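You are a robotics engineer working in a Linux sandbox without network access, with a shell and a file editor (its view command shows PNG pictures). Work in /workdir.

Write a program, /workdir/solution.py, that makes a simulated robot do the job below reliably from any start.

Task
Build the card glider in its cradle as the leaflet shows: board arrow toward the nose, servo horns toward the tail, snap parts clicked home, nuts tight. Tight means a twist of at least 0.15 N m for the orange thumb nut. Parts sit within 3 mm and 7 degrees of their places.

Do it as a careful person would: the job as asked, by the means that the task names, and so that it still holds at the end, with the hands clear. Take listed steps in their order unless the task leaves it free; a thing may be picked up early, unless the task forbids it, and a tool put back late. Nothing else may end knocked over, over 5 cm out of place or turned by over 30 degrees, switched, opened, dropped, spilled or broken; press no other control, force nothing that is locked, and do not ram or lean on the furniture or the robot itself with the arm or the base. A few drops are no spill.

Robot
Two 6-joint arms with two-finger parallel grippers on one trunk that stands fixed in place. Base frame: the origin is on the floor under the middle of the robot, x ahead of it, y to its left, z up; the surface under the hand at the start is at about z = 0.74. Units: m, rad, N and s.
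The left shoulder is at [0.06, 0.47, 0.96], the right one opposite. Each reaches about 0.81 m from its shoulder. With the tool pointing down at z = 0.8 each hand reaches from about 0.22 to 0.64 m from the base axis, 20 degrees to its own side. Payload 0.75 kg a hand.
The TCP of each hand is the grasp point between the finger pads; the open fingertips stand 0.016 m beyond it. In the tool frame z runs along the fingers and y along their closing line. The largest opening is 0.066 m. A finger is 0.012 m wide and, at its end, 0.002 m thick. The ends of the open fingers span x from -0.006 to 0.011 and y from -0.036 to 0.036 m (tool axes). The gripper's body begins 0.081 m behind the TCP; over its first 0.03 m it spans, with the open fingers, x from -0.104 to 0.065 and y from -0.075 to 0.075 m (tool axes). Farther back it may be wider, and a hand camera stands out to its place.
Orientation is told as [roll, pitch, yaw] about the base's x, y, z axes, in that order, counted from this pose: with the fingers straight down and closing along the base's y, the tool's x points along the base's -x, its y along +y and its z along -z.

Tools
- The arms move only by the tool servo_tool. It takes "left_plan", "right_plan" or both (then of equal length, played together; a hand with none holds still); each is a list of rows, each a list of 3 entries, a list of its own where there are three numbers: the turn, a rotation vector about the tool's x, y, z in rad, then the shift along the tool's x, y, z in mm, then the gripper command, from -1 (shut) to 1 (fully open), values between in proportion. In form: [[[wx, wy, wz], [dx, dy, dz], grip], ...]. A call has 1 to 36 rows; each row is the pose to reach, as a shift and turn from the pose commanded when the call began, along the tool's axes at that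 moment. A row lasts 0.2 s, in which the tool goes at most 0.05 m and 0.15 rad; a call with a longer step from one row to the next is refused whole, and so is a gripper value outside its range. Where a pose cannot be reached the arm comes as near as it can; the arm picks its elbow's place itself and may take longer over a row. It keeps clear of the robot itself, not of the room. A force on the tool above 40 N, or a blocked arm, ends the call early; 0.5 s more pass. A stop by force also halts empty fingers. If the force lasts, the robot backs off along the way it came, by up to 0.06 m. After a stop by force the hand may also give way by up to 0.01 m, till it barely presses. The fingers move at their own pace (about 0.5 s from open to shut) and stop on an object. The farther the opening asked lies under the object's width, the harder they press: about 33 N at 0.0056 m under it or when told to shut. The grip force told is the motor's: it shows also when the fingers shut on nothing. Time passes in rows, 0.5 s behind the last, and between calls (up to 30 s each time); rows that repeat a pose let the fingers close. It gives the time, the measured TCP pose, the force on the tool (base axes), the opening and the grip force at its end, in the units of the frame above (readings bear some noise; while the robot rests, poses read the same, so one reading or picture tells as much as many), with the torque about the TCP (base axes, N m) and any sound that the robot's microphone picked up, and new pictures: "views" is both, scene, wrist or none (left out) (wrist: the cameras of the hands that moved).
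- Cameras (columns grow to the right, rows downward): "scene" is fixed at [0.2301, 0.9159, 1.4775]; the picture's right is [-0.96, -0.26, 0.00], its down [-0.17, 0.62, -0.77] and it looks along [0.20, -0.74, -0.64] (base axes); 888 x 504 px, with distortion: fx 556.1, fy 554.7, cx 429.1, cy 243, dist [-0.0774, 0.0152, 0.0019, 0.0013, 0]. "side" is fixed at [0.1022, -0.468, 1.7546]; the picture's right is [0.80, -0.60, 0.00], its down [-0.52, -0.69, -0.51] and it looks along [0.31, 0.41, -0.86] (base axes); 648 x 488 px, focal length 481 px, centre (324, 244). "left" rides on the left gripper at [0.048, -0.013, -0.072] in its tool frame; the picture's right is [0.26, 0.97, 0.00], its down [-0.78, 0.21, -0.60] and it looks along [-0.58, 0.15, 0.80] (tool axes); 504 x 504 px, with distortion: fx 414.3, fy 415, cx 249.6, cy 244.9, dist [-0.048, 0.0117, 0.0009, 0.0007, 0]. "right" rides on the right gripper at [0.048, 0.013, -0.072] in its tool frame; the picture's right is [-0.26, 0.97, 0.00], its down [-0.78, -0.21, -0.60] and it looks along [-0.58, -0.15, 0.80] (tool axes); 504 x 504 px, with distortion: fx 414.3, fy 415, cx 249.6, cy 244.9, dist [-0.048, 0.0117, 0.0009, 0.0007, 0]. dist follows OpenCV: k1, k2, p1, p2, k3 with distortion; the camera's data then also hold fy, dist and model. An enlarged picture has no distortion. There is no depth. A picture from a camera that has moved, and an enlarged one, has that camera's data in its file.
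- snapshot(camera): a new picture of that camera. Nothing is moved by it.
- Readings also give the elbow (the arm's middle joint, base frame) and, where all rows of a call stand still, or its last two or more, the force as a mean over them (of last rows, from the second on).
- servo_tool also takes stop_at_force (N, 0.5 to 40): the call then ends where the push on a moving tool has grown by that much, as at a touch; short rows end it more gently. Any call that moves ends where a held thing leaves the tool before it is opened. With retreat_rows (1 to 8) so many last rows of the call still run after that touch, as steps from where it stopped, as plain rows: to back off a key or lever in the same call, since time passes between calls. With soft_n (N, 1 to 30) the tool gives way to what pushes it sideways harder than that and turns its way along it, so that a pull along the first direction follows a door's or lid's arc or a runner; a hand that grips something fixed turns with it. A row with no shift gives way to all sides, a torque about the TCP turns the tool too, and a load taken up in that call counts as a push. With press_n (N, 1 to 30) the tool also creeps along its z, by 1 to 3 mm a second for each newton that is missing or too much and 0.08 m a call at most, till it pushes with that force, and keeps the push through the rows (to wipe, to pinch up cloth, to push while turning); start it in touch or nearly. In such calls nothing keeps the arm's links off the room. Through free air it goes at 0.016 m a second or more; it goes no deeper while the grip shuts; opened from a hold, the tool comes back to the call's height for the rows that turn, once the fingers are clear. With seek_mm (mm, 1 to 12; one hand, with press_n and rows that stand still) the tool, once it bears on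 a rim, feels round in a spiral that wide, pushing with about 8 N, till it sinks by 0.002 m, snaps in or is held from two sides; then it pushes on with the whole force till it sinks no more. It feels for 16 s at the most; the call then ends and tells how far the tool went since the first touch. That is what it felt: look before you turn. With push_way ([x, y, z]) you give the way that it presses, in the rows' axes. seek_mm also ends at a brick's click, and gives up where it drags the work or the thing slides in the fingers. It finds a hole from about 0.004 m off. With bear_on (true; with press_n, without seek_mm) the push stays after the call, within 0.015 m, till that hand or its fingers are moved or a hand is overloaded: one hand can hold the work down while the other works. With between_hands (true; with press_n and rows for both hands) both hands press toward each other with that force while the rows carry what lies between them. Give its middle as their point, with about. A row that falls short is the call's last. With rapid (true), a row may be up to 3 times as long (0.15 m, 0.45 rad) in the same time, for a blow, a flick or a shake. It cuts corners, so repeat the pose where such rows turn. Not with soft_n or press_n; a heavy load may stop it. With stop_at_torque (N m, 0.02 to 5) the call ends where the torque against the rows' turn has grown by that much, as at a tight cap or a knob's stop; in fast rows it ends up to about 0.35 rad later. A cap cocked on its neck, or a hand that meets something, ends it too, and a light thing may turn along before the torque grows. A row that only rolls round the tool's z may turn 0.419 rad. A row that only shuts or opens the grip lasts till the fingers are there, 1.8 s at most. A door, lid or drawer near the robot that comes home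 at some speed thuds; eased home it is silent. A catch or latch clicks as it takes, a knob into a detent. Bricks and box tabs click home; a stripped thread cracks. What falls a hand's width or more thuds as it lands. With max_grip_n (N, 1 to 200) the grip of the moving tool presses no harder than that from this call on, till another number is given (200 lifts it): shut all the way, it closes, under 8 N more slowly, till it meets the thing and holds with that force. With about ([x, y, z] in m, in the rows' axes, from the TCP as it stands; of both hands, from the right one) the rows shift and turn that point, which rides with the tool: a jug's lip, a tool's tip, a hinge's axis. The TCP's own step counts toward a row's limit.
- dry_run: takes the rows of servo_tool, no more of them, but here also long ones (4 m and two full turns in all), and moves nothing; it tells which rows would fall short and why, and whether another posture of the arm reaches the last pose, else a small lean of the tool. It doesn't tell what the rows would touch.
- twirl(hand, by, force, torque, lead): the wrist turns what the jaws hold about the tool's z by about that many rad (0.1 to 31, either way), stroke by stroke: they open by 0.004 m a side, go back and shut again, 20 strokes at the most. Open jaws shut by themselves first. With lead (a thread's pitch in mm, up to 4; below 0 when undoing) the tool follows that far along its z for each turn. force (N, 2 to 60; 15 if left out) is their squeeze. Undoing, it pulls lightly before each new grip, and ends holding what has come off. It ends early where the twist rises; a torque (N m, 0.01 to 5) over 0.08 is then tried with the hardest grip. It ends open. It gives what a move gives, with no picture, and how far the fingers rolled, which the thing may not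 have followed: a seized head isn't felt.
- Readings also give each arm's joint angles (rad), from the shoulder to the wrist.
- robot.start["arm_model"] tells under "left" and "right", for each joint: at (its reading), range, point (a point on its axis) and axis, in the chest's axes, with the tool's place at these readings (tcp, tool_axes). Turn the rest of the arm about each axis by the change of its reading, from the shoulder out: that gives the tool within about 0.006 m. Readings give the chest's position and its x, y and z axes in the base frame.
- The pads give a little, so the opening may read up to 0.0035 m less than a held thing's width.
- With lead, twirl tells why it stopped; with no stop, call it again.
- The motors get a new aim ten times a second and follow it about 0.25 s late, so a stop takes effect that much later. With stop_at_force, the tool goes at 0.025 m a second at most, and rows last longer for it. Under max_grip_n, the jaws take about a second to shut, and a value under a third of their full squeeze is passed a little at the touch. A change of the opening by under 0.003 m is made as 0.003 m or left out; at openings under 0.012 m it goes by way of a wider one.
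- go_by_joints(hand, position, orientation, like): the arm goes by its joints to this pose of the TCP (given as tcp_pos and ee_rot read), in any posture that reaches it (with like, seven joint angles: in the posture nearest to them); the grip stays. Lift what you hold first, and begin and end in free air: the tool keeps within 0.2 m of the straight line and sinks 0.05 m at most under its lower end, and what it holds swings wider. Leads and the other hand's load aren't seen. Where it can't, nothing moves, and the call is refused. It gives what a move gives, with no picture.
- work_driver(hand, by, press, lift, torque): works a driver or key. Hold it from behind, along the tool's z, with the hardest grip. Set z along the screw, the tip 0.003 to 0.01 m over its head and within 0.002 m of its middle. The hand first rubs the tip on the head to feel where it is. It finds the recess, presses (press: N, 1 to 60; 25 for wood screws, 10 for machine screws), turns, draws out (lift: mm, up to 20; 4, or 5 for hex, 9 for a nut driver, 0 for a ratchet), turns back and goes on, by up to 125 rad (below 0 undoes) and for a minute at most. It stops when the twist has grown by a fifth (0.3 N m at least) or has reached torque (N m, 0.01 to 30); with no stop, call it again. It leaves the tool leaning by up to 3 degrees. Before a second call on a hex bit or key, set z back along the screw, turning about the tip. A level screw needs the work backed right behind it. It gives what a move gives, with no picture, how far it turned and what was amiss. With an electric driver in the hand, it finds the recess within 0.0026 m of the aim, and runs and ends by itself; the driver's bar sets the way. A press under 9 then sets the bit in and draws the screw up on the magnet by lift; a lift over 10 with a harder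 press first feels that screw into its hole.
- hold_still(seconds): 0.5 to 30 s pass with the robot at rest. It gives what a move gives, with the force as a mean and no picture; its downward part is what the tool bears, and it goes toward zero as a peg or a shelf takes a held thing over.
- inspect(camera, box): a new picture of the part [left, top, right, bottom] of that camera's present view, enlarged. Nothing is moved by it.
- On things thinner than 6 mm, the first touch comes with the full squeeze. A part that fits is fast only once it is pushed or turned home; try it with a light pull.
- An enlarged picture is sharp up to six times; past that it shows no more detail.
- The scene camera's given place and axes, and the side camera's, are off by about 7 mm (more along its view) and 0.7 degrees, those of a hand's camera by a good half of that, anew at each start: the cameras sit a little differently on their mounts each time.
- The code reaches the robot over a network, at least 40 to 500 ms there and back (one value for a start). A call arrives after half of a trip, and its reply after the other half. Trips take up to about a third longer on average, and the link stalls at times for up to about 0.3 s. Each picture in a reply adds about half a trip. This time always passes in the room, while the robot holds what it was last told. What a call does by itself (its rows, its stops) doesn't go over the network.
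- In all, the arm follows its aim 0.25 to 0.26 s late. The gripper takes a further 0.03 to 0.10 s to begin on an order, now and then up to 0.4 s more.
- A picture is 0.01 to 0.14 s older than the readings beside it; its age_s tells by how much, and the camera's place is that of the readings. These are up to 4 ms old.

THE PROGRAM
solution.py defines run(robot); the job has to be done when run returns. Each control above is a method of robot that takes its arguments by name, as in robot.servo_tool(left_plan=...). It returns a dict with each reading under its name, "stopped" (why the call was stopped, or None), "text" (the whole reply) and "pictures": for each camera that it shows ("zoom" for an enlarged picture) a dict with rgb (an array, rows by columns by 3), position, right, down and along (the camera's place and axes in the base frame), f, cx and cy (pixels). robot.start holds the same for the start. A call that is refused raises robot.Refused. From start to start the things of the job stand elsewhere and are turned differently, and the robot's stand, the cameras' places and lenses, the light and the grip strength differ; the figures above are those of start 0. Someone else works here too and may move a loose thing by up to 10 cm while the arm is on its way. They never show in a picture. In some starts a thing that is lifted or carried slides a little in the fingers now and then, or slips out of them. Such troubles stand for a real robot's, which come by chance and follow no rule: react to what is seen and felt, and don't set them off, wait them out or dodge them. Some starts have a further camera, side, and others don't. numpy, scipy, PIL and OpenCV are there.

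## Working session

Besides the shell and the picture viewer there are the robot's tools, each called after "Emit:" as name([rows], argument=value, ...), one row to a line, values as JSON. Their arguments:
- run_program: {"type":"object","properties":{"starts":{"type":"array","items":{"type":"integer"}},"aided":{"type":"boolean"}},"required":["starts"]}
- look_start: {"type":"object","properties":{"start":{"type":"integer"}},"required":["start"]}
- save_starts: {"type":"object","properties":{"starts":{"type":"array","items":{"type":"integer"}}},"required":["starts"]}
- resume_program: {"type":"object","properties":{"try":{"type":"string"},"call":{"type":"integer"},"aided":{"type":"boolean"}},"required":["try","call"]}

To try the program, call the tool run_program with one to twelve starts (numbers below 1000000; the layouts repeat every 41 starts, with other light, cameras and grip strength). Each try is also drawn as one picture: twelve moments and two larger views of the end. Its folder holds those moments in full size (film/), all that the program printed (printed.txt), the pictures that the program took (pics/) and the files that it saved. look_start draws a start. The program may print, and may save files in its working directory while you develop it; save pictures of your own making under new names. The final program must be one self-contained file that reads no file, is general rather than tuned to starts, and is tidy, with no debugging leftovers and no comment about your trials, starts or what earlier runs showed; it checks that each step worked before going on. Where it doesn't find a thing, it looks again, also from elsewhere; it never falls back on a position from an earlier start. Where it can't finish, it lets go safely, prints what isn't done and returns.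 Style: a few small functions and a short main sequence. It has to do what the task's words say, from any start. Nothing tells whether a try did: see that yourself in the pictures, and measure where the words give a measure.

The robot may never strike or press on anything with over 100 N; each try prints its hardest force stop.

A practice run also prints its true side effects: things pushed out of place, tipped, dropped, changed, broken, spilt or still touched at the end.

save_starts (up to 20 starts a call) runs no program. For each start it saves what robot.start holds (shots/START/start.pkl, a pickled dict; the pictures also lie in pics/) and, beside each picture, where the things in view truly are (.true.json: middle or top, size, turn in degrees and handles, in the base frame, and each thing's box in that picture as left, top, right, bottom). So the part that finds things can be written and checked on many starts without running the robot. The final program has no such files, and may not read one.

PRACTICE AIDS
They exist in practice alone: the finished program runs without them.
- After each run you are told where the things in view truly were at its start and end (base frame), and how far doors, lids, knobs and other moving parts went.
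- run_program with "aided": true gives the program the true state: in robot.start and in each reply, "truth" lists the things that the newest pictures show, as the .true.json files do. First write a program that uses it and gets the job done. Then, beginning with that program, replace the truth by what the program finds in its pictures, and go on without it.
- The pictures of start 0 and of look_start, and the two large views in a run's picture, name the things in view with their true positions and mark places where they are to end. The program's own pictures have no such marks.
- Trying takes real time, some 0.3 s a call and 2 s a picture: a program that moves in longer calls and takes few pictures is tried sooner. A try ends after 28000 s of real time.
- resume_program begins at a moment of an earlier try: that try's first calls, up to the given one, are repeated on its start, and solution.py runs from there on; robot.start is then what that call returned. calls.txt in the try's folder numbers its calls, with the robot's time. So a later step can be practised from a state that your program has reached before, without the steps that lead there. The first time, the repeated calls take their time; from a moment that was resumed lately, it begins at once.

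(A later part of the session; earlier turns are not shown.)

```bash
cd /workdir && cat src/04_*.py src/05_*.py
```

```text
# ---------------------------------------------------------------- fitting shapes to pictures


def pixel_grid(low, high, step):
    return np.stack(np.meshgrid(*(np.arange(a, b + 1, step) for a, b in zip(low, high))), -1)


class Picture:
    """A hand camera's picture; `where` is the camera's pose and `hand` are the fingers before it."""

    def __init__(self, data, arm):
        self.smooth = cv2.GaussianBlur(np.asarray(data['rgb'], np.float32), (0, 0), 0.7)
        self.size = np.array(self.smooth.shape[1::-1])
        self.focal = np.array([data['f'], data.get('fy', data['f'])])
        self.centre = np.array([data['cx'], data['cy']])
        self.dist = np.array(data.get('dist', np.zeros(5)), float)
        self.arm, self.joints, self.fingers = arm, arm.joints, Shape(black=mirrored(*finger(arm.opening)))
        self.locate()

    def locate(self):
        self.tool, self.where = self.arm.tool_at(self.joints), self.arm.camera_at(self.joints)
        self.eye, self.hand = self.where[:3, 3], [(self.fingers, self.tool)]

    def bend(self, flat):
        k1, k2, p1, p2, _ = self.dist
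        square = np.minimum(flat ** 2 @ (1, 1), 2.5)[..., None]
        return flat * (1 + k1 * square + k2 * square ** 2 + 2 * (flat @ (p2, p1))[..., None]) + square * (p2, p1)

    def pixels(self, points):
        local = carry(inv(self.where), points)
        return self.bend(local[..., :2] / np.maximum(local[..., 2:], 1)) * self.focal + self.centre

    def rays(self, pixels):
        flat = seen = (np.asarray(pixels, float) - self.centre) / self.focal
        for _ in range(3):
            flat = flat + seen - self.bend(flat)
        return unit(np.insert(flat, 2, 1, axis=-1)) @ self.where[:3, :3].T

    def on_level(self, pixels, z):
        rays = self.rays(pixels)
        return self.eye + rays * (z - self.eye[2]) / np.minimum(rays[..., 2:], -0.01)

    def shows(self, pixels):
        return ((pixels > 3) & (pixels < self.size - 4)).all(-1)

    def enlarged(self, coarse_mask):
        return cv2.resize(coarse_mask.astype(np.uint8), tuple(self.size), interpolation=cv2.INTER_NEAREST) > 0

    def covered(self, things, margin):
        """The pixels that these things take up, and those within `margin` pixels of them."""
        grid = pixel_grid((2, 2), self.size - 1, 4)
        met = trace(things, self.eye, self.rays(grid.reshape(-1, 2)))[1].reshape(grid.shape[:2]) > 0
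        return self.enlarged(cv2.dilate(met.astype(np.uint8), np.ones((margin // 2 + 1,) * 2)))

    @cached_property
    def clear(self):
        return np.pad(~self.covered(self.hand, 4)[1:-1, 1:-1], 1)

    @cached_property
    def likeness(self):
        """For each colour, how surely each pixel has it rather than the table's or a better fitting one."""
        red, green, blue = np.moveaxis(np.log(self.smooth + 6), 2, 0)
        light, warm, cool = (red + green + blue) / 3, red - green, blue - green
        tint = np.dstack([light, warm, cool])
        table = (warm + cool < -0.25) & (warm < -0.08) & (cool < 0.03) & (light > 3.7)
        if table.mean() > 0.2 or self.arm.table_tint is None:
            self.arm.table_tint = np.median(tint[table], axis=0)
        tint -= self.arm.table_tint
        density = np.array([np.exp(-0.5 * (tint - middle) ** 2 @ spread ** -2) / spread.prod()
                            for middle, spread in zip(np.float32(TINT), np.float32(TINT_SPREAD))])
        rival = np.array([density[1:].max(0) / 4] + [density[0] + density.max(0) / 8] * (len(TINT) - 1))
        return density / (density + rival + 0.5)


def match(picture, shape, where, reach, clear):
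    """Slides the shape over the `clear` pixels by up to `reach` mm: how well its colours agree at best, and where."""
    middle = carry(where, shape.middle)
    scale = picture.focal[0] / norm(middle - picture.eye)
    step = max(1, int(scale * shape.radius / 18))
    most = min(int(reach * scale / step), 20) * step
    outline = np.clip(picture.pixels(carry(where, shape.corners)), -150, picture.size + 150).astype(int)
    low, high = outline.min(0) - 3 * step, outline.max(0) + 3 * step
    grid, field = pixel_grid(low, high, step), pixel_grid(low - most, high + most, step).astype(np.float32)
    colour = trace([(shape, where)], picture.eye, picture.rays(grid.reshape(-1, 2)))[1].reshape(grid.shape[:2])
    near = (cv2.dilate((colour > 0).astype(np.uint8), np.ones((5, 5))) > 0) & (colour != list(TINTS).index('hole'))
    if not near.any():
        return 0.0, where
    seen = cv2.remap(clear.view(np.uint8), field, None, cv2.INTER_NEAREST).astype(np.float32)
    agreement, weights, shown = 0, 0, 0
    for tint in np.unique(colour[near]):
        members = (near & (colour == tint)).astype(np.float32)
        agreed = cv2.remap(picture.likeness[tint], field, None, cv2.INTER_NEAREST) * seen
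        agreed, counted = (cv2.matchTemplate(values, members, cv2.TM_CCORR) for values in (agreed, seen))
        weight = np.sqrt(members.sum())
        agreement, weights, shown = agreement + weight * np.log((agreed + 0.3) / (counted + 1)), weights + weight, shown + counted
    score = np.exp(agreement / weights) * np.minimum(shown / near.sum() / 0.6, 1)
    lag = np.array(np.unravel_index(score.argmax(), score.shape))[::-1] * step - most
    return float(score.max()), pose(picture.on_level(picture.pixels(middle) + lag, middle[2]) - middle) @ where


class Edges:
    """The visible edge points of a shape in a picture, and the edges that the picture has across each of them."""

    def __init__(self, picture, shape, where, others, span):
        self.picture, self.span, eye = picture, span, picture.eye
        scale = norm(carry(where, shape.middle) - eye) / picture.focal[0]
        edge, fraction = shape.edge_samples(carry(inv(where), eye), min(5 * scale, shape.radius / 12))
        start, end = shape.corners[shape.edges[edge, 0]], shape.corners[shape.edges[edge, 1]]
        local = start + fraction[:, None] * (end - start)
        inside = picture.shows(picture.pixels(carry(where, local)))
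        local, along = local[inside], (end - start)[inside] @ where[:3, :3].T
        points = carry(where, local)
        across = unit(np.cross(points - eye, along))
        (far_a, colour_a, normal_a), (far_b, colour_b, normal_b) = (
            trace([(shape, where), *others], eye, unit(points + side * across - eye)) for side in (0.04, -0.04))
        differ = (colour_a != colour_b) | (abs(far_a - far_b) > 2) | ((normal_a * normal_b).sum(1) < 0.9)
        keep = differ & (np.minimum(far_a, far_b) > norm(points - eye, axis=1) - 0.6)
        self.local, self.at = local[keep], picture.pixels(points[keep])
        self.across = unit(picture.pixels(points[keep] + 0.1 * across[keep]) - self.at)
        self.contrast = LOG_RGB[colour_a[keep]] - LOG_RGB[colour_b[keep]]
        self.slopes = np.stack([self.offsets(where @ nudge(step)) for step in np.eye(6) * 1e-4], 1) * 1e4

    def offsets(self, where):
        return ((self.picture.pixels(carry(where, self.local)) - self.at) * self.across).sum(1)

    def response(self):
        line = self.at[:, None] + np.arange(-self.span - 1, self.span + 2)[None, :, None] * self.across[:, None]
        along = self.across[:, None, ::-1] * (1, -1)
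        profile = sum(cv2.remap(self.picture.smooth, (line + side * along).astype(np.float32), None,
                                cv2.INTER_LINEAR, borderMode=cv2.BORDER_REPLICATE) for side in (-1.5, 0, 1.5)) / 3
        change = profile[:, 2:] - profile[:, :-2]
        level = np.sqrt(profile[:, self.span + 1].mean(-1, keepdims=True) + 30)
        expected = (change * unit(self.contrast)[:, None]).sum(-1)
        distinct = norm(self.contrast, axis=1, keepdims=True) > 1.0
        return np.where(distinct, np.maximum(expected, 0), norm(change, axis=-1)) / level

    def peaks(self):
        """Offsets and weights (0 to 1) of the strongest edges across each point."""
        response = self.response()
        left, middle, right = response[:, :-2], response[:, 1:-1], response[:, 2:]
        weight = np.where((middle > left) & (middle >= right), middle ** 2 / (middle ** 2 + 1.0), 0)
        fine = 0.5 * (left - right) / np.minimum(left - 2 * middle + right, -1e-6)
        offset = np.arange(1 - self.span, self.span, dtype=np.float32) + np.clip(fine, -0.5, 0.5)
        best = np.argsort(-weight, axis=1)[:, :6]
        return (np.take_along_axis(np.float32(values), best, 1) for values in (offset, weight))


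def best_nudge(edges, middle, spread):
    """The nudge that lays most edge points on found edges, with its score and information matrix."""
    (offset, weight), slopes, span, stiffness = edges.peaks(), edges.slopes, edges.span, inv(spread)
    guesses = np.zeros((1, 6))
    if span > 6:
        drawn = np.random.default_rng(0).normal(size=(1500, 6)) @ np.linalg.cholesky(spread).T + middle
        lags = np.arange(-span, span + 1)
        table = (weight[..., None] * np.exp(-0.5 * ((offset[..., None] - lags) / (span / 7)) ** 2)).max(1)
        index = np.clip(np.rint(drawn @ slopes.T).astype(int) + span, 0, 2 * span)
        guesses = np.vstack([guesses, drawn[np.argsort(-table[np.arange(len(table)), index].sum(1))[:24]]])
    for width in np.geomspace(max(span / 6, 1.0), 0.7, 7):
        pull = weight * np.exp(np.float32(-0.5 / width ** 2) * (offset - np.float32(guesses @ slopes.T)[..., None]) ** 2)
        aim, pull = offset[np.arange(len(offset)), pull.argmax(2)], pull.max(2)
        weighted = slopes.T * pull[:, None] / (1.5 * width) ** 2
        information = weighted @ slopes
        guesses = np.linalg.solve(information + stiffness,
                                  weighted @ aim[..., None] + (stiffness @ middle)[:, None])[..., 0]
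    away = guesses - middle
    best = np.argmax(pull.sum(1) - ((away @ stiffness) * away).sum(1))
    return guesses[best], pull[best].mean(), information[best]


class Fit:
    """The pose of a shape, near a guess, that agrees best with the edges in a picture."""

    def __init__(self, picture, shape, guess, spread, others, spans=(14, 7, 4)):
        self.where = guess
        for span in spans:
            edges = Edges(picture, shape, self.where, others, span)
            self.count = len(edges.at)
            if self.count < 15:
                self.score = 0.0
                return
            step, self.score, information = best_nudge(edges, gap(self.where, guess), spread)
            self.where = self.where @ nudge(step)
        self.spread = inv(information + inv(doubt(50, 30)))


def best_fit(fits):
    return max(fits, key=lambda fit: fit.score)


# ---------------------------------------------------------------- the arms

UPPER_ARM, FOREARM, HAND, ELBOW_OFFSET = 305.9, 300.0, 199.7, 0.1974
DOWN = spin(y=np.pi)
JOINT_LOW = np.array([-2.6, -1.6, 0.65, -1.7, 0.35, -2.95])
JOINT_HIGH = np.array([2.6, 1.205, 2.85, 1.7, 2.1, 2.95])
# How far (rad) each joint stays off its aim after falling and after rising: sag and friction.
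LAG = np.array([[3, 23, 7, 3, 8, 3], [-3, -4, -13, -3, 1, -3]]) / 1000
STIFFNESS = np.array([75, 265, 227, 30, 100, 10]) * 1000.0
# Spread of an arm's errors: joint offsets, sag under gravity, and the seat of its camera.
ARM_ERRORS = np.r_[np.array([1.5, 1, 1, 3.5, 1.5, 3.5, 0.4, 0.4, 0.5, 0.5]) * DEG, 2.5, 2.5, 5, np.full(3, 0.4 * DEG)]


def forward(shoulder, joints):
    heading, lift, elbow, twist, pitch, roll = joints
    return (pose(shoulder) @ spin(z=heading) @ spin(y=lift + ELBOW_OFFSET) @ shift(z=UPPER_ARM)
            @ spin(y=elbow - ELBOW_OFFSET) @ spin(z=twist) @ shift(z=FOREARM) @ spin(y=pitch)
            @ spin(z=roll) @ shift(z=HAND))


def inverse(shoulder, tools):
    """Joint angles (elbow up, wrist bent down) for tool poses; a far pose leaves the elbow straight."""
    x, y, z = (tools[..., :3, 3] - HAND * tools[..., :3, 2] - shoulder).T
    heading = np.arctan2(y, x)
    bend = np.arccos(np.minimum((x * x + y * y + z * z - UPPER_ARM ** 2 - FOREARM ** 2) / (2 * UPPER_ARM * FOREARM), 1))
    lean = np.arctan2(np.hypot(x, y), z) - np.arctan2(FOREARM * np.sin(bend), UPPER_ARM + FOREARM * np.cos(bend))
    a, b, c = (tools[..., row, :3].T for row in range(3))
    a, b = np.cos(heading) * a + np.sin(heading) * b, np.cos(heading) * b - np.sin(heading) * a
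    a, c = np.cos(lean + bend) * a - np.sin(lean + bend) * c, np.sin(lean + bend) * a + np.cos(lean + bend) * c
    return np.array([heading, lean - ELBOW_OFFSET, bend + ELBOW_OFFSET, np.arctan2(b[2], a[2]),
                     np.arctan2(np.hypot(a[2], b[2]), c[2]), np.arctan2(c[1], -c[0])]).T


class Calibration:
    """A Kalman filter over the cradle's place (x, y, heading) and the errors of both arms."""

    def __init__(self):
        self.state = np.r_[450.0, 0.0, -np.pi / 2, np.zeros(2 * len(ARM_ERRORS))]
        self.spread = np.diag(np.r_[80, 80, 5 * DEG, ARM_ERRORS, ARM_ERRORS] ** 2)

    def cradle(self):
        return shift(*self.state[:2], TABLE_Z) @ spin(z=self.state[2])

    def slopes(self, predict):
        """How the pose that predict() gives moves with each number of the state."""
        state, here, columns = self.state, predict(), []
        for self.state in state + np.eye(len(state)) * 1e-4:
            columns.append(gap(here, predict()) * 1e4)
        self.state = state
        return np.array(columns).T

    def doubt(self, predict):
        slopes = self.slopes(predict)
        return slopes @ self.spread @ slopes.T

    def learn(self, predict, measured, spread):
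        """Takes in a measurement of the pose that predict() gives, unless it is far from believable."""
        before = self.state
        for _ in range(3):
            slopes = self.slopes(predict)
            surprise = gap(predict(), measured) + slopes @ (self.state - before)
            weight = inv(slopes @ self.spread @ slopes.T + spread)
            gain = self.spread @ slopes.T @ weight
            self.state = before + gain @ surprise
        if surprise @ weight @ surprise > 60:
            self.state = before
            return False
        self.spread = self.spread - gain @ slopes @ self.spread
        self.spread = (self.spread + self.spread.T) / 2
        return True


class Arm:
    """One arm. `joints` are as read, `aim` as commanded; poses of the tool are true ones."""

    def __init__(self, robot, side, calibration):
        self.robot, self.side, self.calibration = robot, side, calibration
        self.sign = 1 if side == 'left' else -1
        self.shoulder = np.array([60.0, 470.0 * self.sign, 960.0])
        self.errors = np.arange(len(ARM_ERRORS)) + 3 + len(ARM_ERRORS) * (side == 'right')
        self.read(robot.start)
        self.aim, self.grip = self.joints, WIDEST
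        camera = robot.start['pictures'][side]
        axes = Rotation.from_matrix(np.array([camera['right'], camera['down'], camera['along']]).T).as_matrix()
        self.seat = inv(forward(self.shoulder, self.joints)) @ pose(1000 * np.array(camera['position']), axes)
        self.held, self.held_width, self.grasp, self.in_hand = None, 0.0, None, None
        self.table_tint, self.parked, self.snapped = None, False, False

    def read(self, reply):
        axes = Rotation.from_euler('xyz', reply[self.side + '_ee_rot']).as_matrix()
        self.joints = inverse(self.shoulder, pose(1000 * np.array(reply[self.side + '_tcp_pos']), axes) @ DOWN)
        self.opening, self.lift = 1000 * reply[self.side + '_gripper_width'], reply[self.side + '_force'][2]
        self.torque = np.array(reply[self.side + '_ft_torque'])
        return reply

    def offsets(self, joints):
        errors, (_, lift, elbow, _, pitch, _) = self.calibration.state[self.errors], joints.T
        upper, fore, hand = np.sin([lift + ELBOW_OFFSET, lift + elbow, lift + elbow + pitch])
        sag = np.array([errors[6] * upper + errors[7] * fore, errors[8] * fore, errors[9] * hand])
        return errors[:6] + sag.T @ np.eye(6)[[1, 2, 4]]

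    def tool_at(self, joints):
        return forward(self.shoulder, joints + self.offsets(joints))

    def mount(self):
        return self.seat @ nudge(self.calibration.state[self.errors][10:])

    def camera_at(self, joints):
        return self.tool_at(joints) @ self.mount()

    @property
    def tool(self):
        return self.tool_at(self.joints)

    def joints_for(self, tool):
        joints = inverse(self.shoulder, tool)
        return joints - self.offsets(joints - self.offsets(joints))

    def strain(self, tools):
        """How awkward poses are for the arm: 0 if easy, infinite if out of its range."""
        joints = self.joints_for(tools)
        slack = np.minimum(joints - JOINT_LOW, JOINT_HIGH - joints)
        strain = 3 * (np.maximum(1 - slack / (0.3, 0.2, 0.45, 0.6, 0.3, 0.3), 0) ** 2).sum(-1)
        return np.where(slack.min(-1) < 0, np.inf, strain)

    def play(self, aims, views='none', **options):
        """One call of the servo through these joint aims."""
        start = forward(self.shoulder, self.aim)
        steps = [gap(start, forward(self.shoulder, aim)) for aim in aims]
        rows = [[step[3:].tolist(), step[:3].tolist(), float(2 * self.grip / WIDEST - 1)] for step in steps]
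        reply = self.read(self.robot.servo_tool(**{self.side + '_plan': rows}, views=views, **options))
        self.aim = self.joints if 'now the measured one' in reply['text'] else aims[-1]
        self.snapped |= any(line.startswith('heard') and 'snap' in line for line in reply['text'].splitlines())
        if self.held and self.opening < self.held_width - 4:
            lost, self.held = self.held, None
            raise Trouble(f'the {lost.kind} slipped out of the fingers')
        return reply

    def follow(self, path, pace=1.0):
        """Goes through the joint angles of `path`, aiming ahead of each joint by its lag."""
        aims, last = [self.aim], self.joints
        for joints in path:
            moving, rising = abs(joints - last) > 0.0005, (joints > last).astype(int)
            start = np.where(moving, last - LAG[rising, range(6)], aims[-1])
            if norm(joints - last) < 0.15 and norm(start - aims[-1]) > 0.002:
                aims.append(start)
            aims += self.between(aims[-1], np.where(moving, joints - LAG[rising, range(6)], start), pace)
            last = joints
        self.glide(aims[1:])

    def between(self, start, end, pace):
        """Joint aims from start to end in steps that one row may take."""
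        count = 1
        while True:
            aims = np.linspace(start, end, count + 1)
            poses = [forward(self.shoulder, aim) for aim in aims]
            worst = max(max(norm(step[:3]) / 46, norm(step[3:]) / 0.14) for step in map(gap, poses, poses[1:])) / pace
            if worst <= 1:
                return list(aims[1:])
            count = max(count + 1, int(count * worst))

    def glide(self, path):
        """Goes through these joint aims as they are."""
        aims = [self.aim]
        for aim in path:
            aims += self.between(aims[-1], aim, 1.0)
        for first in range(1, len(aims), 18):
            reply = self.play(aims[first:first + 18] + aims[-1:] * (first + 18 >= len(aims)))
            if reply['stopped'] or 'as far as the arm can' in reply['text']:
                self.resync()
                raise Trouble(f'the {self.side} arm was stopped on its way')

    def line(self, goal):
        """Joint angles along the straight way to a tool pose."""
        start = self.tool
        step = gap(start, goal)
        count = int(max(norm(step[:3]) / 25, norm(step[3:]) / 0.1)) + 1
        return [self.joints_for(start @ nudge(step * (i + 1) / count)) for i in range(count)]

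    def slopes(self, point):
        """How a point of the tool shifts and how the tool turns with each joint, in the room's axes."""
        here = self.tool
        return np.array([apart(here, self.tool_at(self.joints + step), point) for step in np.eye(6) * 1e-5]).T * 1e5

    def step_for(self, wanted, point):
        """A small joint step: down by the shoulder, sideways by waist and wrist, which stick least."""
        slopes, step = self.slopes(point), np.zeros(6)
        step[1] = wanted[2] / slopes[2, 1]
        weights, free = np.array([1, 1, 0, 30, 30, 50]), [0, 3, 4, 5]
        rows = slopes[:, free] * weights[:, None]
        step[free] = np.linalg.solve(rows.T @ rows + np.diag(np.array([100, 5, 5, 5]) ** 2),
                                     rows.T @ ((wanted - slopes @ step) * weights))
        return step

    def move(self, aim, pace=0.15, rests=3):
        return self.play(self.between(self.aim, aim, pace) + [aim] * rests)

    def trim(self, goal, point, sink=0.0):
        """Halves the sideways miss of a point of the tool, and lowers it by `sink`."""
        wanted = apart(self.tool, goal, point) / 2
        wanted[2] = -sink
        return self.move(self.aim + self.step_for(wanted, point))

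    def press(self, point, force):
        """Bears down with a point of the tool, with about this many newtons, and in no other way."""
        return self.move(self.joints - LAG.mean(0) - self.slopes(point)[2] * (force + 4) / STIFFNESS)

    def wiggle(self, size):
        """Circles with the wrist, ever wider up to `size` rad and back, and rocks about the tool's axis."""
        phase = np.arange(1, 33)[:, None] * np.pi / 4
        width = 0.004 + size * np.minimum(phase / (6 * np.pi), 1)
        wrist = np.hstack([np.cos(phase), np.sin(phase), np.sin(0.6 * phase)]) * width
        return self.play([*(self.aim + np.pad(wrist, ((0, 0), (3, 0)))), self.aim, self.aim])

    def relax(self):
        """Takes all push off the joints."""
        return self.move(self.joints - LAG.mean(0), 0.4, 1)

    def resync(self):
        """Makes the commanded pose the one that is read."""
        reading = forward(self.shoulder, self.joints) @ inv(DOWN)
        self.aim = self.joints
        self.read(self.robot.go_by_joints(hand=self.side, position=(reading[:3, 3] / 1000).tolist(),
                                          orientation=Rotation.from_matrix(reading[:3, :3]).as_euler('xyz').tolist()))

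    def set_grip(self, opening, **options):
        self.grip = min(opening, WIDEST)
        return self.play([self.aim] * 2, **options)

    def look(self):
        return Picture(self.play([self.aim], views='wrist')['pictures'][self.side], self)
```

```bash
cd /workdir && cat src/06_*.py src/07_*.py
```

```text
# ---------------------------------------------------------------- what lies on the bench

# For each kind: how many there are, the colour that gives it away, and the rolls at which it usually lies.
KINDS = {
    'receiver': (1, 'red', (0,)), 'battery': (1, 'blue', (0,)), 'nose': (1, 'orange', (0,)),
    'fin': (1, 'orange', (97.4, -97.4, 0)), 'nut': (2, 'orange', (0,)), 'boom': (1, 'white', (0, 90, -90)),
    'left wing': (1, 'white', (0,)), 'right wing': (1, 'white', (0,)), 'tailplane': (1, 'white', (0,)),
    'board': (1, 'white', (0,)), 'servo': (4, 'white', (0,)), 'hatch': (1, 'black', (0,))}
SYMMETRY = {'receiver': 2, 'battery': 2, 'hatch': 2, 'nut': 18}
TABLE_AREA = np.array([(190, -580), (850, 700)])


def lying(shape, place, yaw, rest=np.eye(4)):
    """The pose of a shape on the table, with its middle over `place`."""
    where = spin(z=yaw) @ rest @ shift(*-shape.middle)
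    return shift(*place[:2], TABLE_Z - carry(where, shape.corners)[:, 2].min()) @ where


def rests_of(kind):
    return [spin(x=roll * DEG) for roll in KINDS[kind][2]]


def level_doubt(shape, where, mm, degrees):
    """A spread along and about the room's axes, through the shape's middle."""
    return doubt(mm, degrees, pose(shape.middle, where[:3, :3].T))


class Part:
    def __init__(self, kind, where, score=1.0):
        self.kind, self.shape, self.where, self.score = kind, SHAPES[kind], where, score

    @property
    def middle(self):
        return carry(self.where, self.shape.middle)


class Bench:
    """The arms and all that is known to be on the table; fitted parts are kept in the cradle's frame."""

    def __init__(self, robot):
        self.robot, self.calibration = robot, Calibration()
        self.arms = [Arm(robot, side, self.calibration) for side in ('left', 'right')]
        self.loose, self.fitted, self.leaflet, self.cradle_found = [], [], None, False

    @property
    def cradle(self):
        return self.calibration.cradle()

    def fixtures(self):
        return ([(PLATFORM, np.eye(4))] + [(CRADLE, self.cradle)] * self.cradle_found
                + [(LEAFLET, self.leaflet)] * (self.leaflet is not None))

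    def missing(self):
        """The kinds of which not all parts are accounted for."""
        known = [part.kind for part in self.loose + self.fitted + [arm.held for arm in self.arms] if part]
        return [kind for kind in KINDS if known.count(kind) < KINDS[kind][0]]

    def things(self, but=None):
        return (self.fixtures() + [(part.shape, self.cradle @ part.where) for part in self.fitted if part is not but]
                + [(part.shape, part.where) for part in self.loose if part is not but])

    def around(self, picture, shape=None, but=None):
        """All that may hide a shape in this picture."""
        arm = picture.arm
        held = [(arm.held.shape, picture.tool @ arm.in_hand)] if arm.held and arm.held is not but else []
        return picture.hand + held + [thing for thing in self.things(but) if thing[0] is not shape]


def sight_fingers(picture):
    """Learns from the open fingers how the camera sits on the hand."""
    arm = picture.arm
    spread = arm.calibration.doubt(lambda: inv(arm.mount()))
    fit = Fit(picture, picture.fingers, picture.tool, spread, [], (50, 16, 6))
    log('fingers', arm.side, fit.score, fit.count, gap(picture.tool, fit.where))  #D
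    seen = inv(picture.where) @ fit.where
    return fit.score > 0.45 and arm.calibration.learn(lambda: inv(arm.mount()), seen, fit.spread + doubt(0.25, 0.2))


def sight_cradle(bench, picture):
    """Finds the cradle in a picture and learns from it; gives its pose as this picture has it, or None."""
    def predict():
        return inv(picture.arm.camera_at(picture.joints)) @ bench.cradle

    spread = bench.calibration.doubt(predict) + doubt(1.0, 0.3)
    others = [thing for thing in bench.around(picture, CRADLE) if thing[0] is not SHAPES['hatch']]
    if np.trace(spread[:3, :3]) < 6 ** 2:
        fit = Fit(picture, CRADLE, bench.cradle, spread, others, (20, 8, 4))
    else:
        guesses = [match(picture, CRADLE, bench.cradle @ spin(z=yaw * DEG), 200, picture.clear) for yaw in range(-12, 13, 4)]
        guesses = [where for _, where in sorted(guesses, key=lambda guess: -guess[0])[:4]]
        fit = best_fit(Fit(picture, CRADLE, where, doubt((6, 6, 12), 2.5), others, (30, 12, 6, 4)) for where in guesses)
    seen = inv(picture.where) @ fit.where
    log('cradle', picture.arm.side, fit.score, fit.count, gap(bench.cradle, fit.where), 'prior', np.sqrt(np.trace(spread[:3, :3])))  #D
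    show(picture, [(CRADLE, fit.where)], others, 'cradle')  #D
    if fit.score < 0.48 or fit.count < 60:
        log('  cradle not taken')  #D
        return None
    bench.cradle_found |= bench.calibration.learn(predict, seen, fit.spread + doubt(0.6, 0.15))
    picture.locate()
    return picture.where @ seen


def sight_leaflet(bench, picture):
    others = bench.around(picture, LEAFLET)
    guesses = [match(picture, LEAFLET, shift(640, 60, TABLE_Z) @ spin(z=yaw * DEG), 200, picture.clear)
               for yaw in range(-15, 16, 5)]
    guesses = [where for _, where in sorted(guesses, key=lambda guess: -guess[0])[:3]]
    fit = best_fit(Fit(picture, LEAFLET, where, doubt((12, 12, 1), (0.3, 0.3, 3)), others, (30, 12, 5)) for where in guesses)
    log('leaflet', fit.score, fit.count, gap(np.eye(4), fit.where))  #D
    show(picture, [(LEAFLET, fit.where)], others, 'leaflet')  #D
    if fit.score > 0.6:
        bench.leaflet = fit.where


@lru_cache(None)
def key_patch(kind):
    """The middle of what has the kind's telling colour, and about the area that it shows."""
    corners = np.vstack(SHAPES[kind].by_colour[KINDS[kind][1]])
    return (corners.min(0) + corners.max(0)) / 2, ConvexHull(corners).area / 4


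def blobs(picture, colour, clear):
    """The patches of a colour on the table: their middles in the picture and their areas in square mm."""
    mask = (picture.likeness[list(TINTS).index(colour)] > 0.5) & clear
    _, _, stats, middles = cv2.connectedComponentsWithStats(mask.astype(np.uint8))
    for middle, pixels in zip(middles[1:], stats[1:, cv2.CC_STAT_AREA]):
        place = picture.on_level(middle, TABLE_Z + 10)
        if pixels > 15 and (TABLE_AREA[0] < place[:2]).all() and (place[:2] < TABLE_AREA[1]).all():
            yield middle, pixels * (norm(place - picture.eye) / picture.focal[0]) ** 2


def best_part(picture, kind, guesses, others, clear, reach=8):
    """The part that the most promising of these guessed poses turn out to show."""
    shape, parts = SHAPES[kind], []
    guesses = sorted((match(picture, shape, where, reach, clear) for where in guesses), key=lambda guess: -guess[0])
    for score, where in guesses[:3]:
        if score > max(0.3, 0.8 * guesses[0][0]):
            fit = Fit(picture, shape, where, level_doubt(shape, where, (3, 3, 2), (1, 1, 7)), others)
            parts.append(Part(kind, fit.where, np.sqrt(fit.score * match(picture, shape, fit.where, 0, clear)[0])))
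    return max(parts, key=lambda part: part.score, default=Part(kind, np.eye(4), 0.0))


def poses_at(picture, kind, pixel):
    """The ways in which a part may lie with its telling colour at this pixel."""
    for rest, yaw in itertools.product(rests_of(kind), range(0, 360 // SYMMETRY.get(kind, 1), 20)):
        where = lying(SHAPES[kind], (0, 0), yaw * DEG, rest)
        key = carry(where, key_patch(kind)[0])
        yield pose(picture.on_level(pixel, key[2]) - key) @ where


def sight_parts(bench, picture):
    """Adds the loose parts that a picture shows."""
    for colour in ('red', 'blue', 'orange', 'white', 'black'):
        sure = [part for part in bench.loose if part.score > 0.65]
        others = [thing for thing in bench.around(picture) if not any(thing[1] is part.where for part in bench.loose if part not in sure)]
        clear = picture.clear & ~picture.covered(others[1:], 4)
        for pixel, area in blobs(picture, colour, clear):
            kinds = [kind for kind in KINDS if KINDS[kind][1] == colour and 0.25 < area / key_patch(kind)[1] < 2.5
                     and sum(part.kind == kind for part in sure + bench.fitted) < KINDS[kind][0]]
            parts = [best_part(picture, kind, poses_at(picture, kind, pixel), others, clear) for kind in kinds]
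            log('  blob', colour, pixel, area, [(part.kind, round(part.score, 2)) for part in parts]) if parts else None  #D
            if parts:
                take_in(bench, max(parts, key=lambda part: part.score))
    show(picture, [(part.shape, part.where) for part in bench.loose], picture.hand + bench.fixtures(), 'parts')  #D


def take_in(bench, new):
    """Keeps a sighted part, unless a surer one lies in its place."""
    rivals = [part for part in bench.loose if clearance([(part.shape, part.where)], carry(new.where, new.shape.points)).min() < -2
              or norm(part.middle - new.middle) < 12]
    if new.score > max([0.5] + [part.score for part in rivals]):
        bench.loose = [part for part in bench.loose if part not in rivals] + [new]
        kin = sorted((part for part in bench.loose if part.kind == new.kind), key=lambda part: -part.score)
        spare = kin[KINDS[new.kind][0] - sum(part.kind == new.kind for part in bench.fitted):]
        bench.loose = [part for part in bench.loose if part not in spare]


# ---------------------------------------------------------------- getting about


def hand_room(things, tool, opening):
    """By how much (mm) the hand stays clear of the things and the table, beyond the room that it should keep."""
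    points, margins = hand_points(round(opening))
    points = carry(tool, points)
    return (np.minimum(clearance(things, points), points[:, 2] - TABLE_Z) - margins).min()


def arm_room(things, arm, joints):
    """The same for the hand, the forearm and what is held."""
    tool = arm.tool_at(joints)
    elbow = (pose(arm.shoulder) @ spin(z=joints[0]) @ spin(y=joints[1] + ELBOW_OFFSET) @ shift(z=UPPER_ARM))[:3, 3]
    forearm = np.linspace(elbow, carry(tool, (0, 0, -HAND)), 10)
    rooms = [hand_room(things, tool, arm.opening), clearance(things[1:] or things, forearm).min() - 50]
    if arm.held:
        points = carry(tool @ arm.in_hand, arm.held.shape.points)
        rooms.append(min(clearance(things, points).min(), points[:, 2].min() - TABLE_Z))
    return min(rooms)


def raised(arm, joints, rise):
    wrist = carry(forward(arm.shoulder, joints), (0, 0, -HAND)) - arm.shoulder
    angle = min(rise / norm(wrist[:2]), joints[1] - JOINT_LOW[1])
    return np.clip(joints + (0, -angle, 0, 0, angle, 0), np.minimum(joints, JOINT_LOW), np.maximum(joints, JOINT_HIGH))


def travel(bench, arm, goal):
    """Lifts the hand as far as needed, swings it over, and lowers it to the goal."""
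    for other in bench.arms:
        if other is not arm and not other.parked:
            park(bench, other)
    arm.parked = False
    swing(bench, arm, arm.joints_for(goal))


def swing(bench, arm, end):
    start, things = arm.joints, bench.things()
    hub = arm.joints_for(shift(330, 330 * arm.sign, 1000) @ DOWN)
    hub[5] = (start[5] + end[5]) / 2
    least = min(arm_room(things, arm, start), arm_room(things, arm, end))
    for by_hub, rise in [(False, 0), (False, 35), (False, 70), (False, 120), (True, 40), (True, 120), (False, 220), (True, 220)]:
        path = [start, raised(arm, start, rise), *[hub] * by_hub, raised(arm, end, rise), end]
        wanted = [min(least - 2, 5), *[min(20, least + rise / 2 + 10 * (norm(end - start) > 0.3) - 2)] * (1 + by_hub), min(least - 2, 5)]
        if all(arm_room(things, arm, joints) > room for a, b, room in zip(path, path[1:], wanted)
               for joints in np.linspace(a, b, int(abs((b - a) * (20, 20, 20, 8, 8, 5)).max()) + 2)):
            log('swing', arm.side, by_hub, rise, least)  #D
            arm.follow([b for a, b in zip(path, path[1:]) if norm(b - a) > 0.001] or [end])
            return
    raise Trouble(f'no clear way for the {arm.side} arm')


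def park(bench, arm):
    swing(bench, arm, arm.joints_for(shift(300, 520 * arm.sign, 1000) @ DOWN))
    arm.parked = True


def nearest_arm(bench, point):
    return min(bench.arms, key=lambda arm: norm(point - arm.shoulder))


def view(bench, arm, target, distance, side=0.0, roll=0.0, high=0.0):
    """Takes a picture of a point from about this far and from `side` degrees off the arm's own direction,
    with the point `high` degrees above the picture's middle."""
    poses, things = [], bench.things()
    heading = np.arctan2(*(np.array(target) - arm.shoulder)[1::-1])
    for aside, slant, scale in itertools.product((0, 20, -20, 45, -45), (10, 20, 30, 40, 50), (1, 1.25)):
        aimed = pose(target) @ spin(z=heading + (side + aside) * DEG) @ spin(y=-slant * DEG) @ DOWN @ spin(z=(90 + roll) * DEG)
        tool = aimed @ shift(z=-distance * scale) @ spin(x=-high * DEG) @ inv(arm.mount())
        poses.append((arm.strain(tool) + abs(aside) / 40 + slant / 20 + 6 * (scale - 1), tool))
    for cost, tool in sorted(poses, key=lambda entry: entry[0]):
        if cost < np.inf and arm_room(things, arm, arm.joints_for(tool)) > 30:
            travel(bench, arm, tool)
            return arm.look()
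    raise Trouble(f'no view for the {arm.side} arm')


def calibrate(bench, arm):
    """Looks at the cradle from several sides, which tells where it stands and where the arm truly is."""
    seen, knows_camera = 0, False
    for distance, side, roll in [(380, 0, 0), (300, 30, 50), (260, -20, -70), (330, 0, 130), (340, -30, 20), (280, 20, -30)]:
        picture = view(bench, arm, carry(bench.cradle, (-20, 0, 30)), distance, side * arm.sign, roll * arm.sign)
        knows_camera = knows_camera or sight_fingers(picture)
        picture.locate()
        seen += sight_cradle(bench, picture) is not None
        if seen and bench.leaflet is None:
            sight_leaflet(bench, view(bench, arm, (660, 60, 800), 480, 35 * arm.sign))
        if seen == 4 and knows_camera:
            return
    raise Trouble(f'the {arm.side} hand camera does not make out the cradle')


def survey(bench, arm, side=0.0):
    """Looks over the arm's half of the table for loose parts."""
    for x, y in [(310, 70), (560, 100), (620, 310), (620, 530), (340, 530), (340, 300)]:
        sight_parts(bench, view(bench, arm, (x, (y if arm.sign > 0 else 20 - 0.88 * y), TABLE_Z), 400, side))
```

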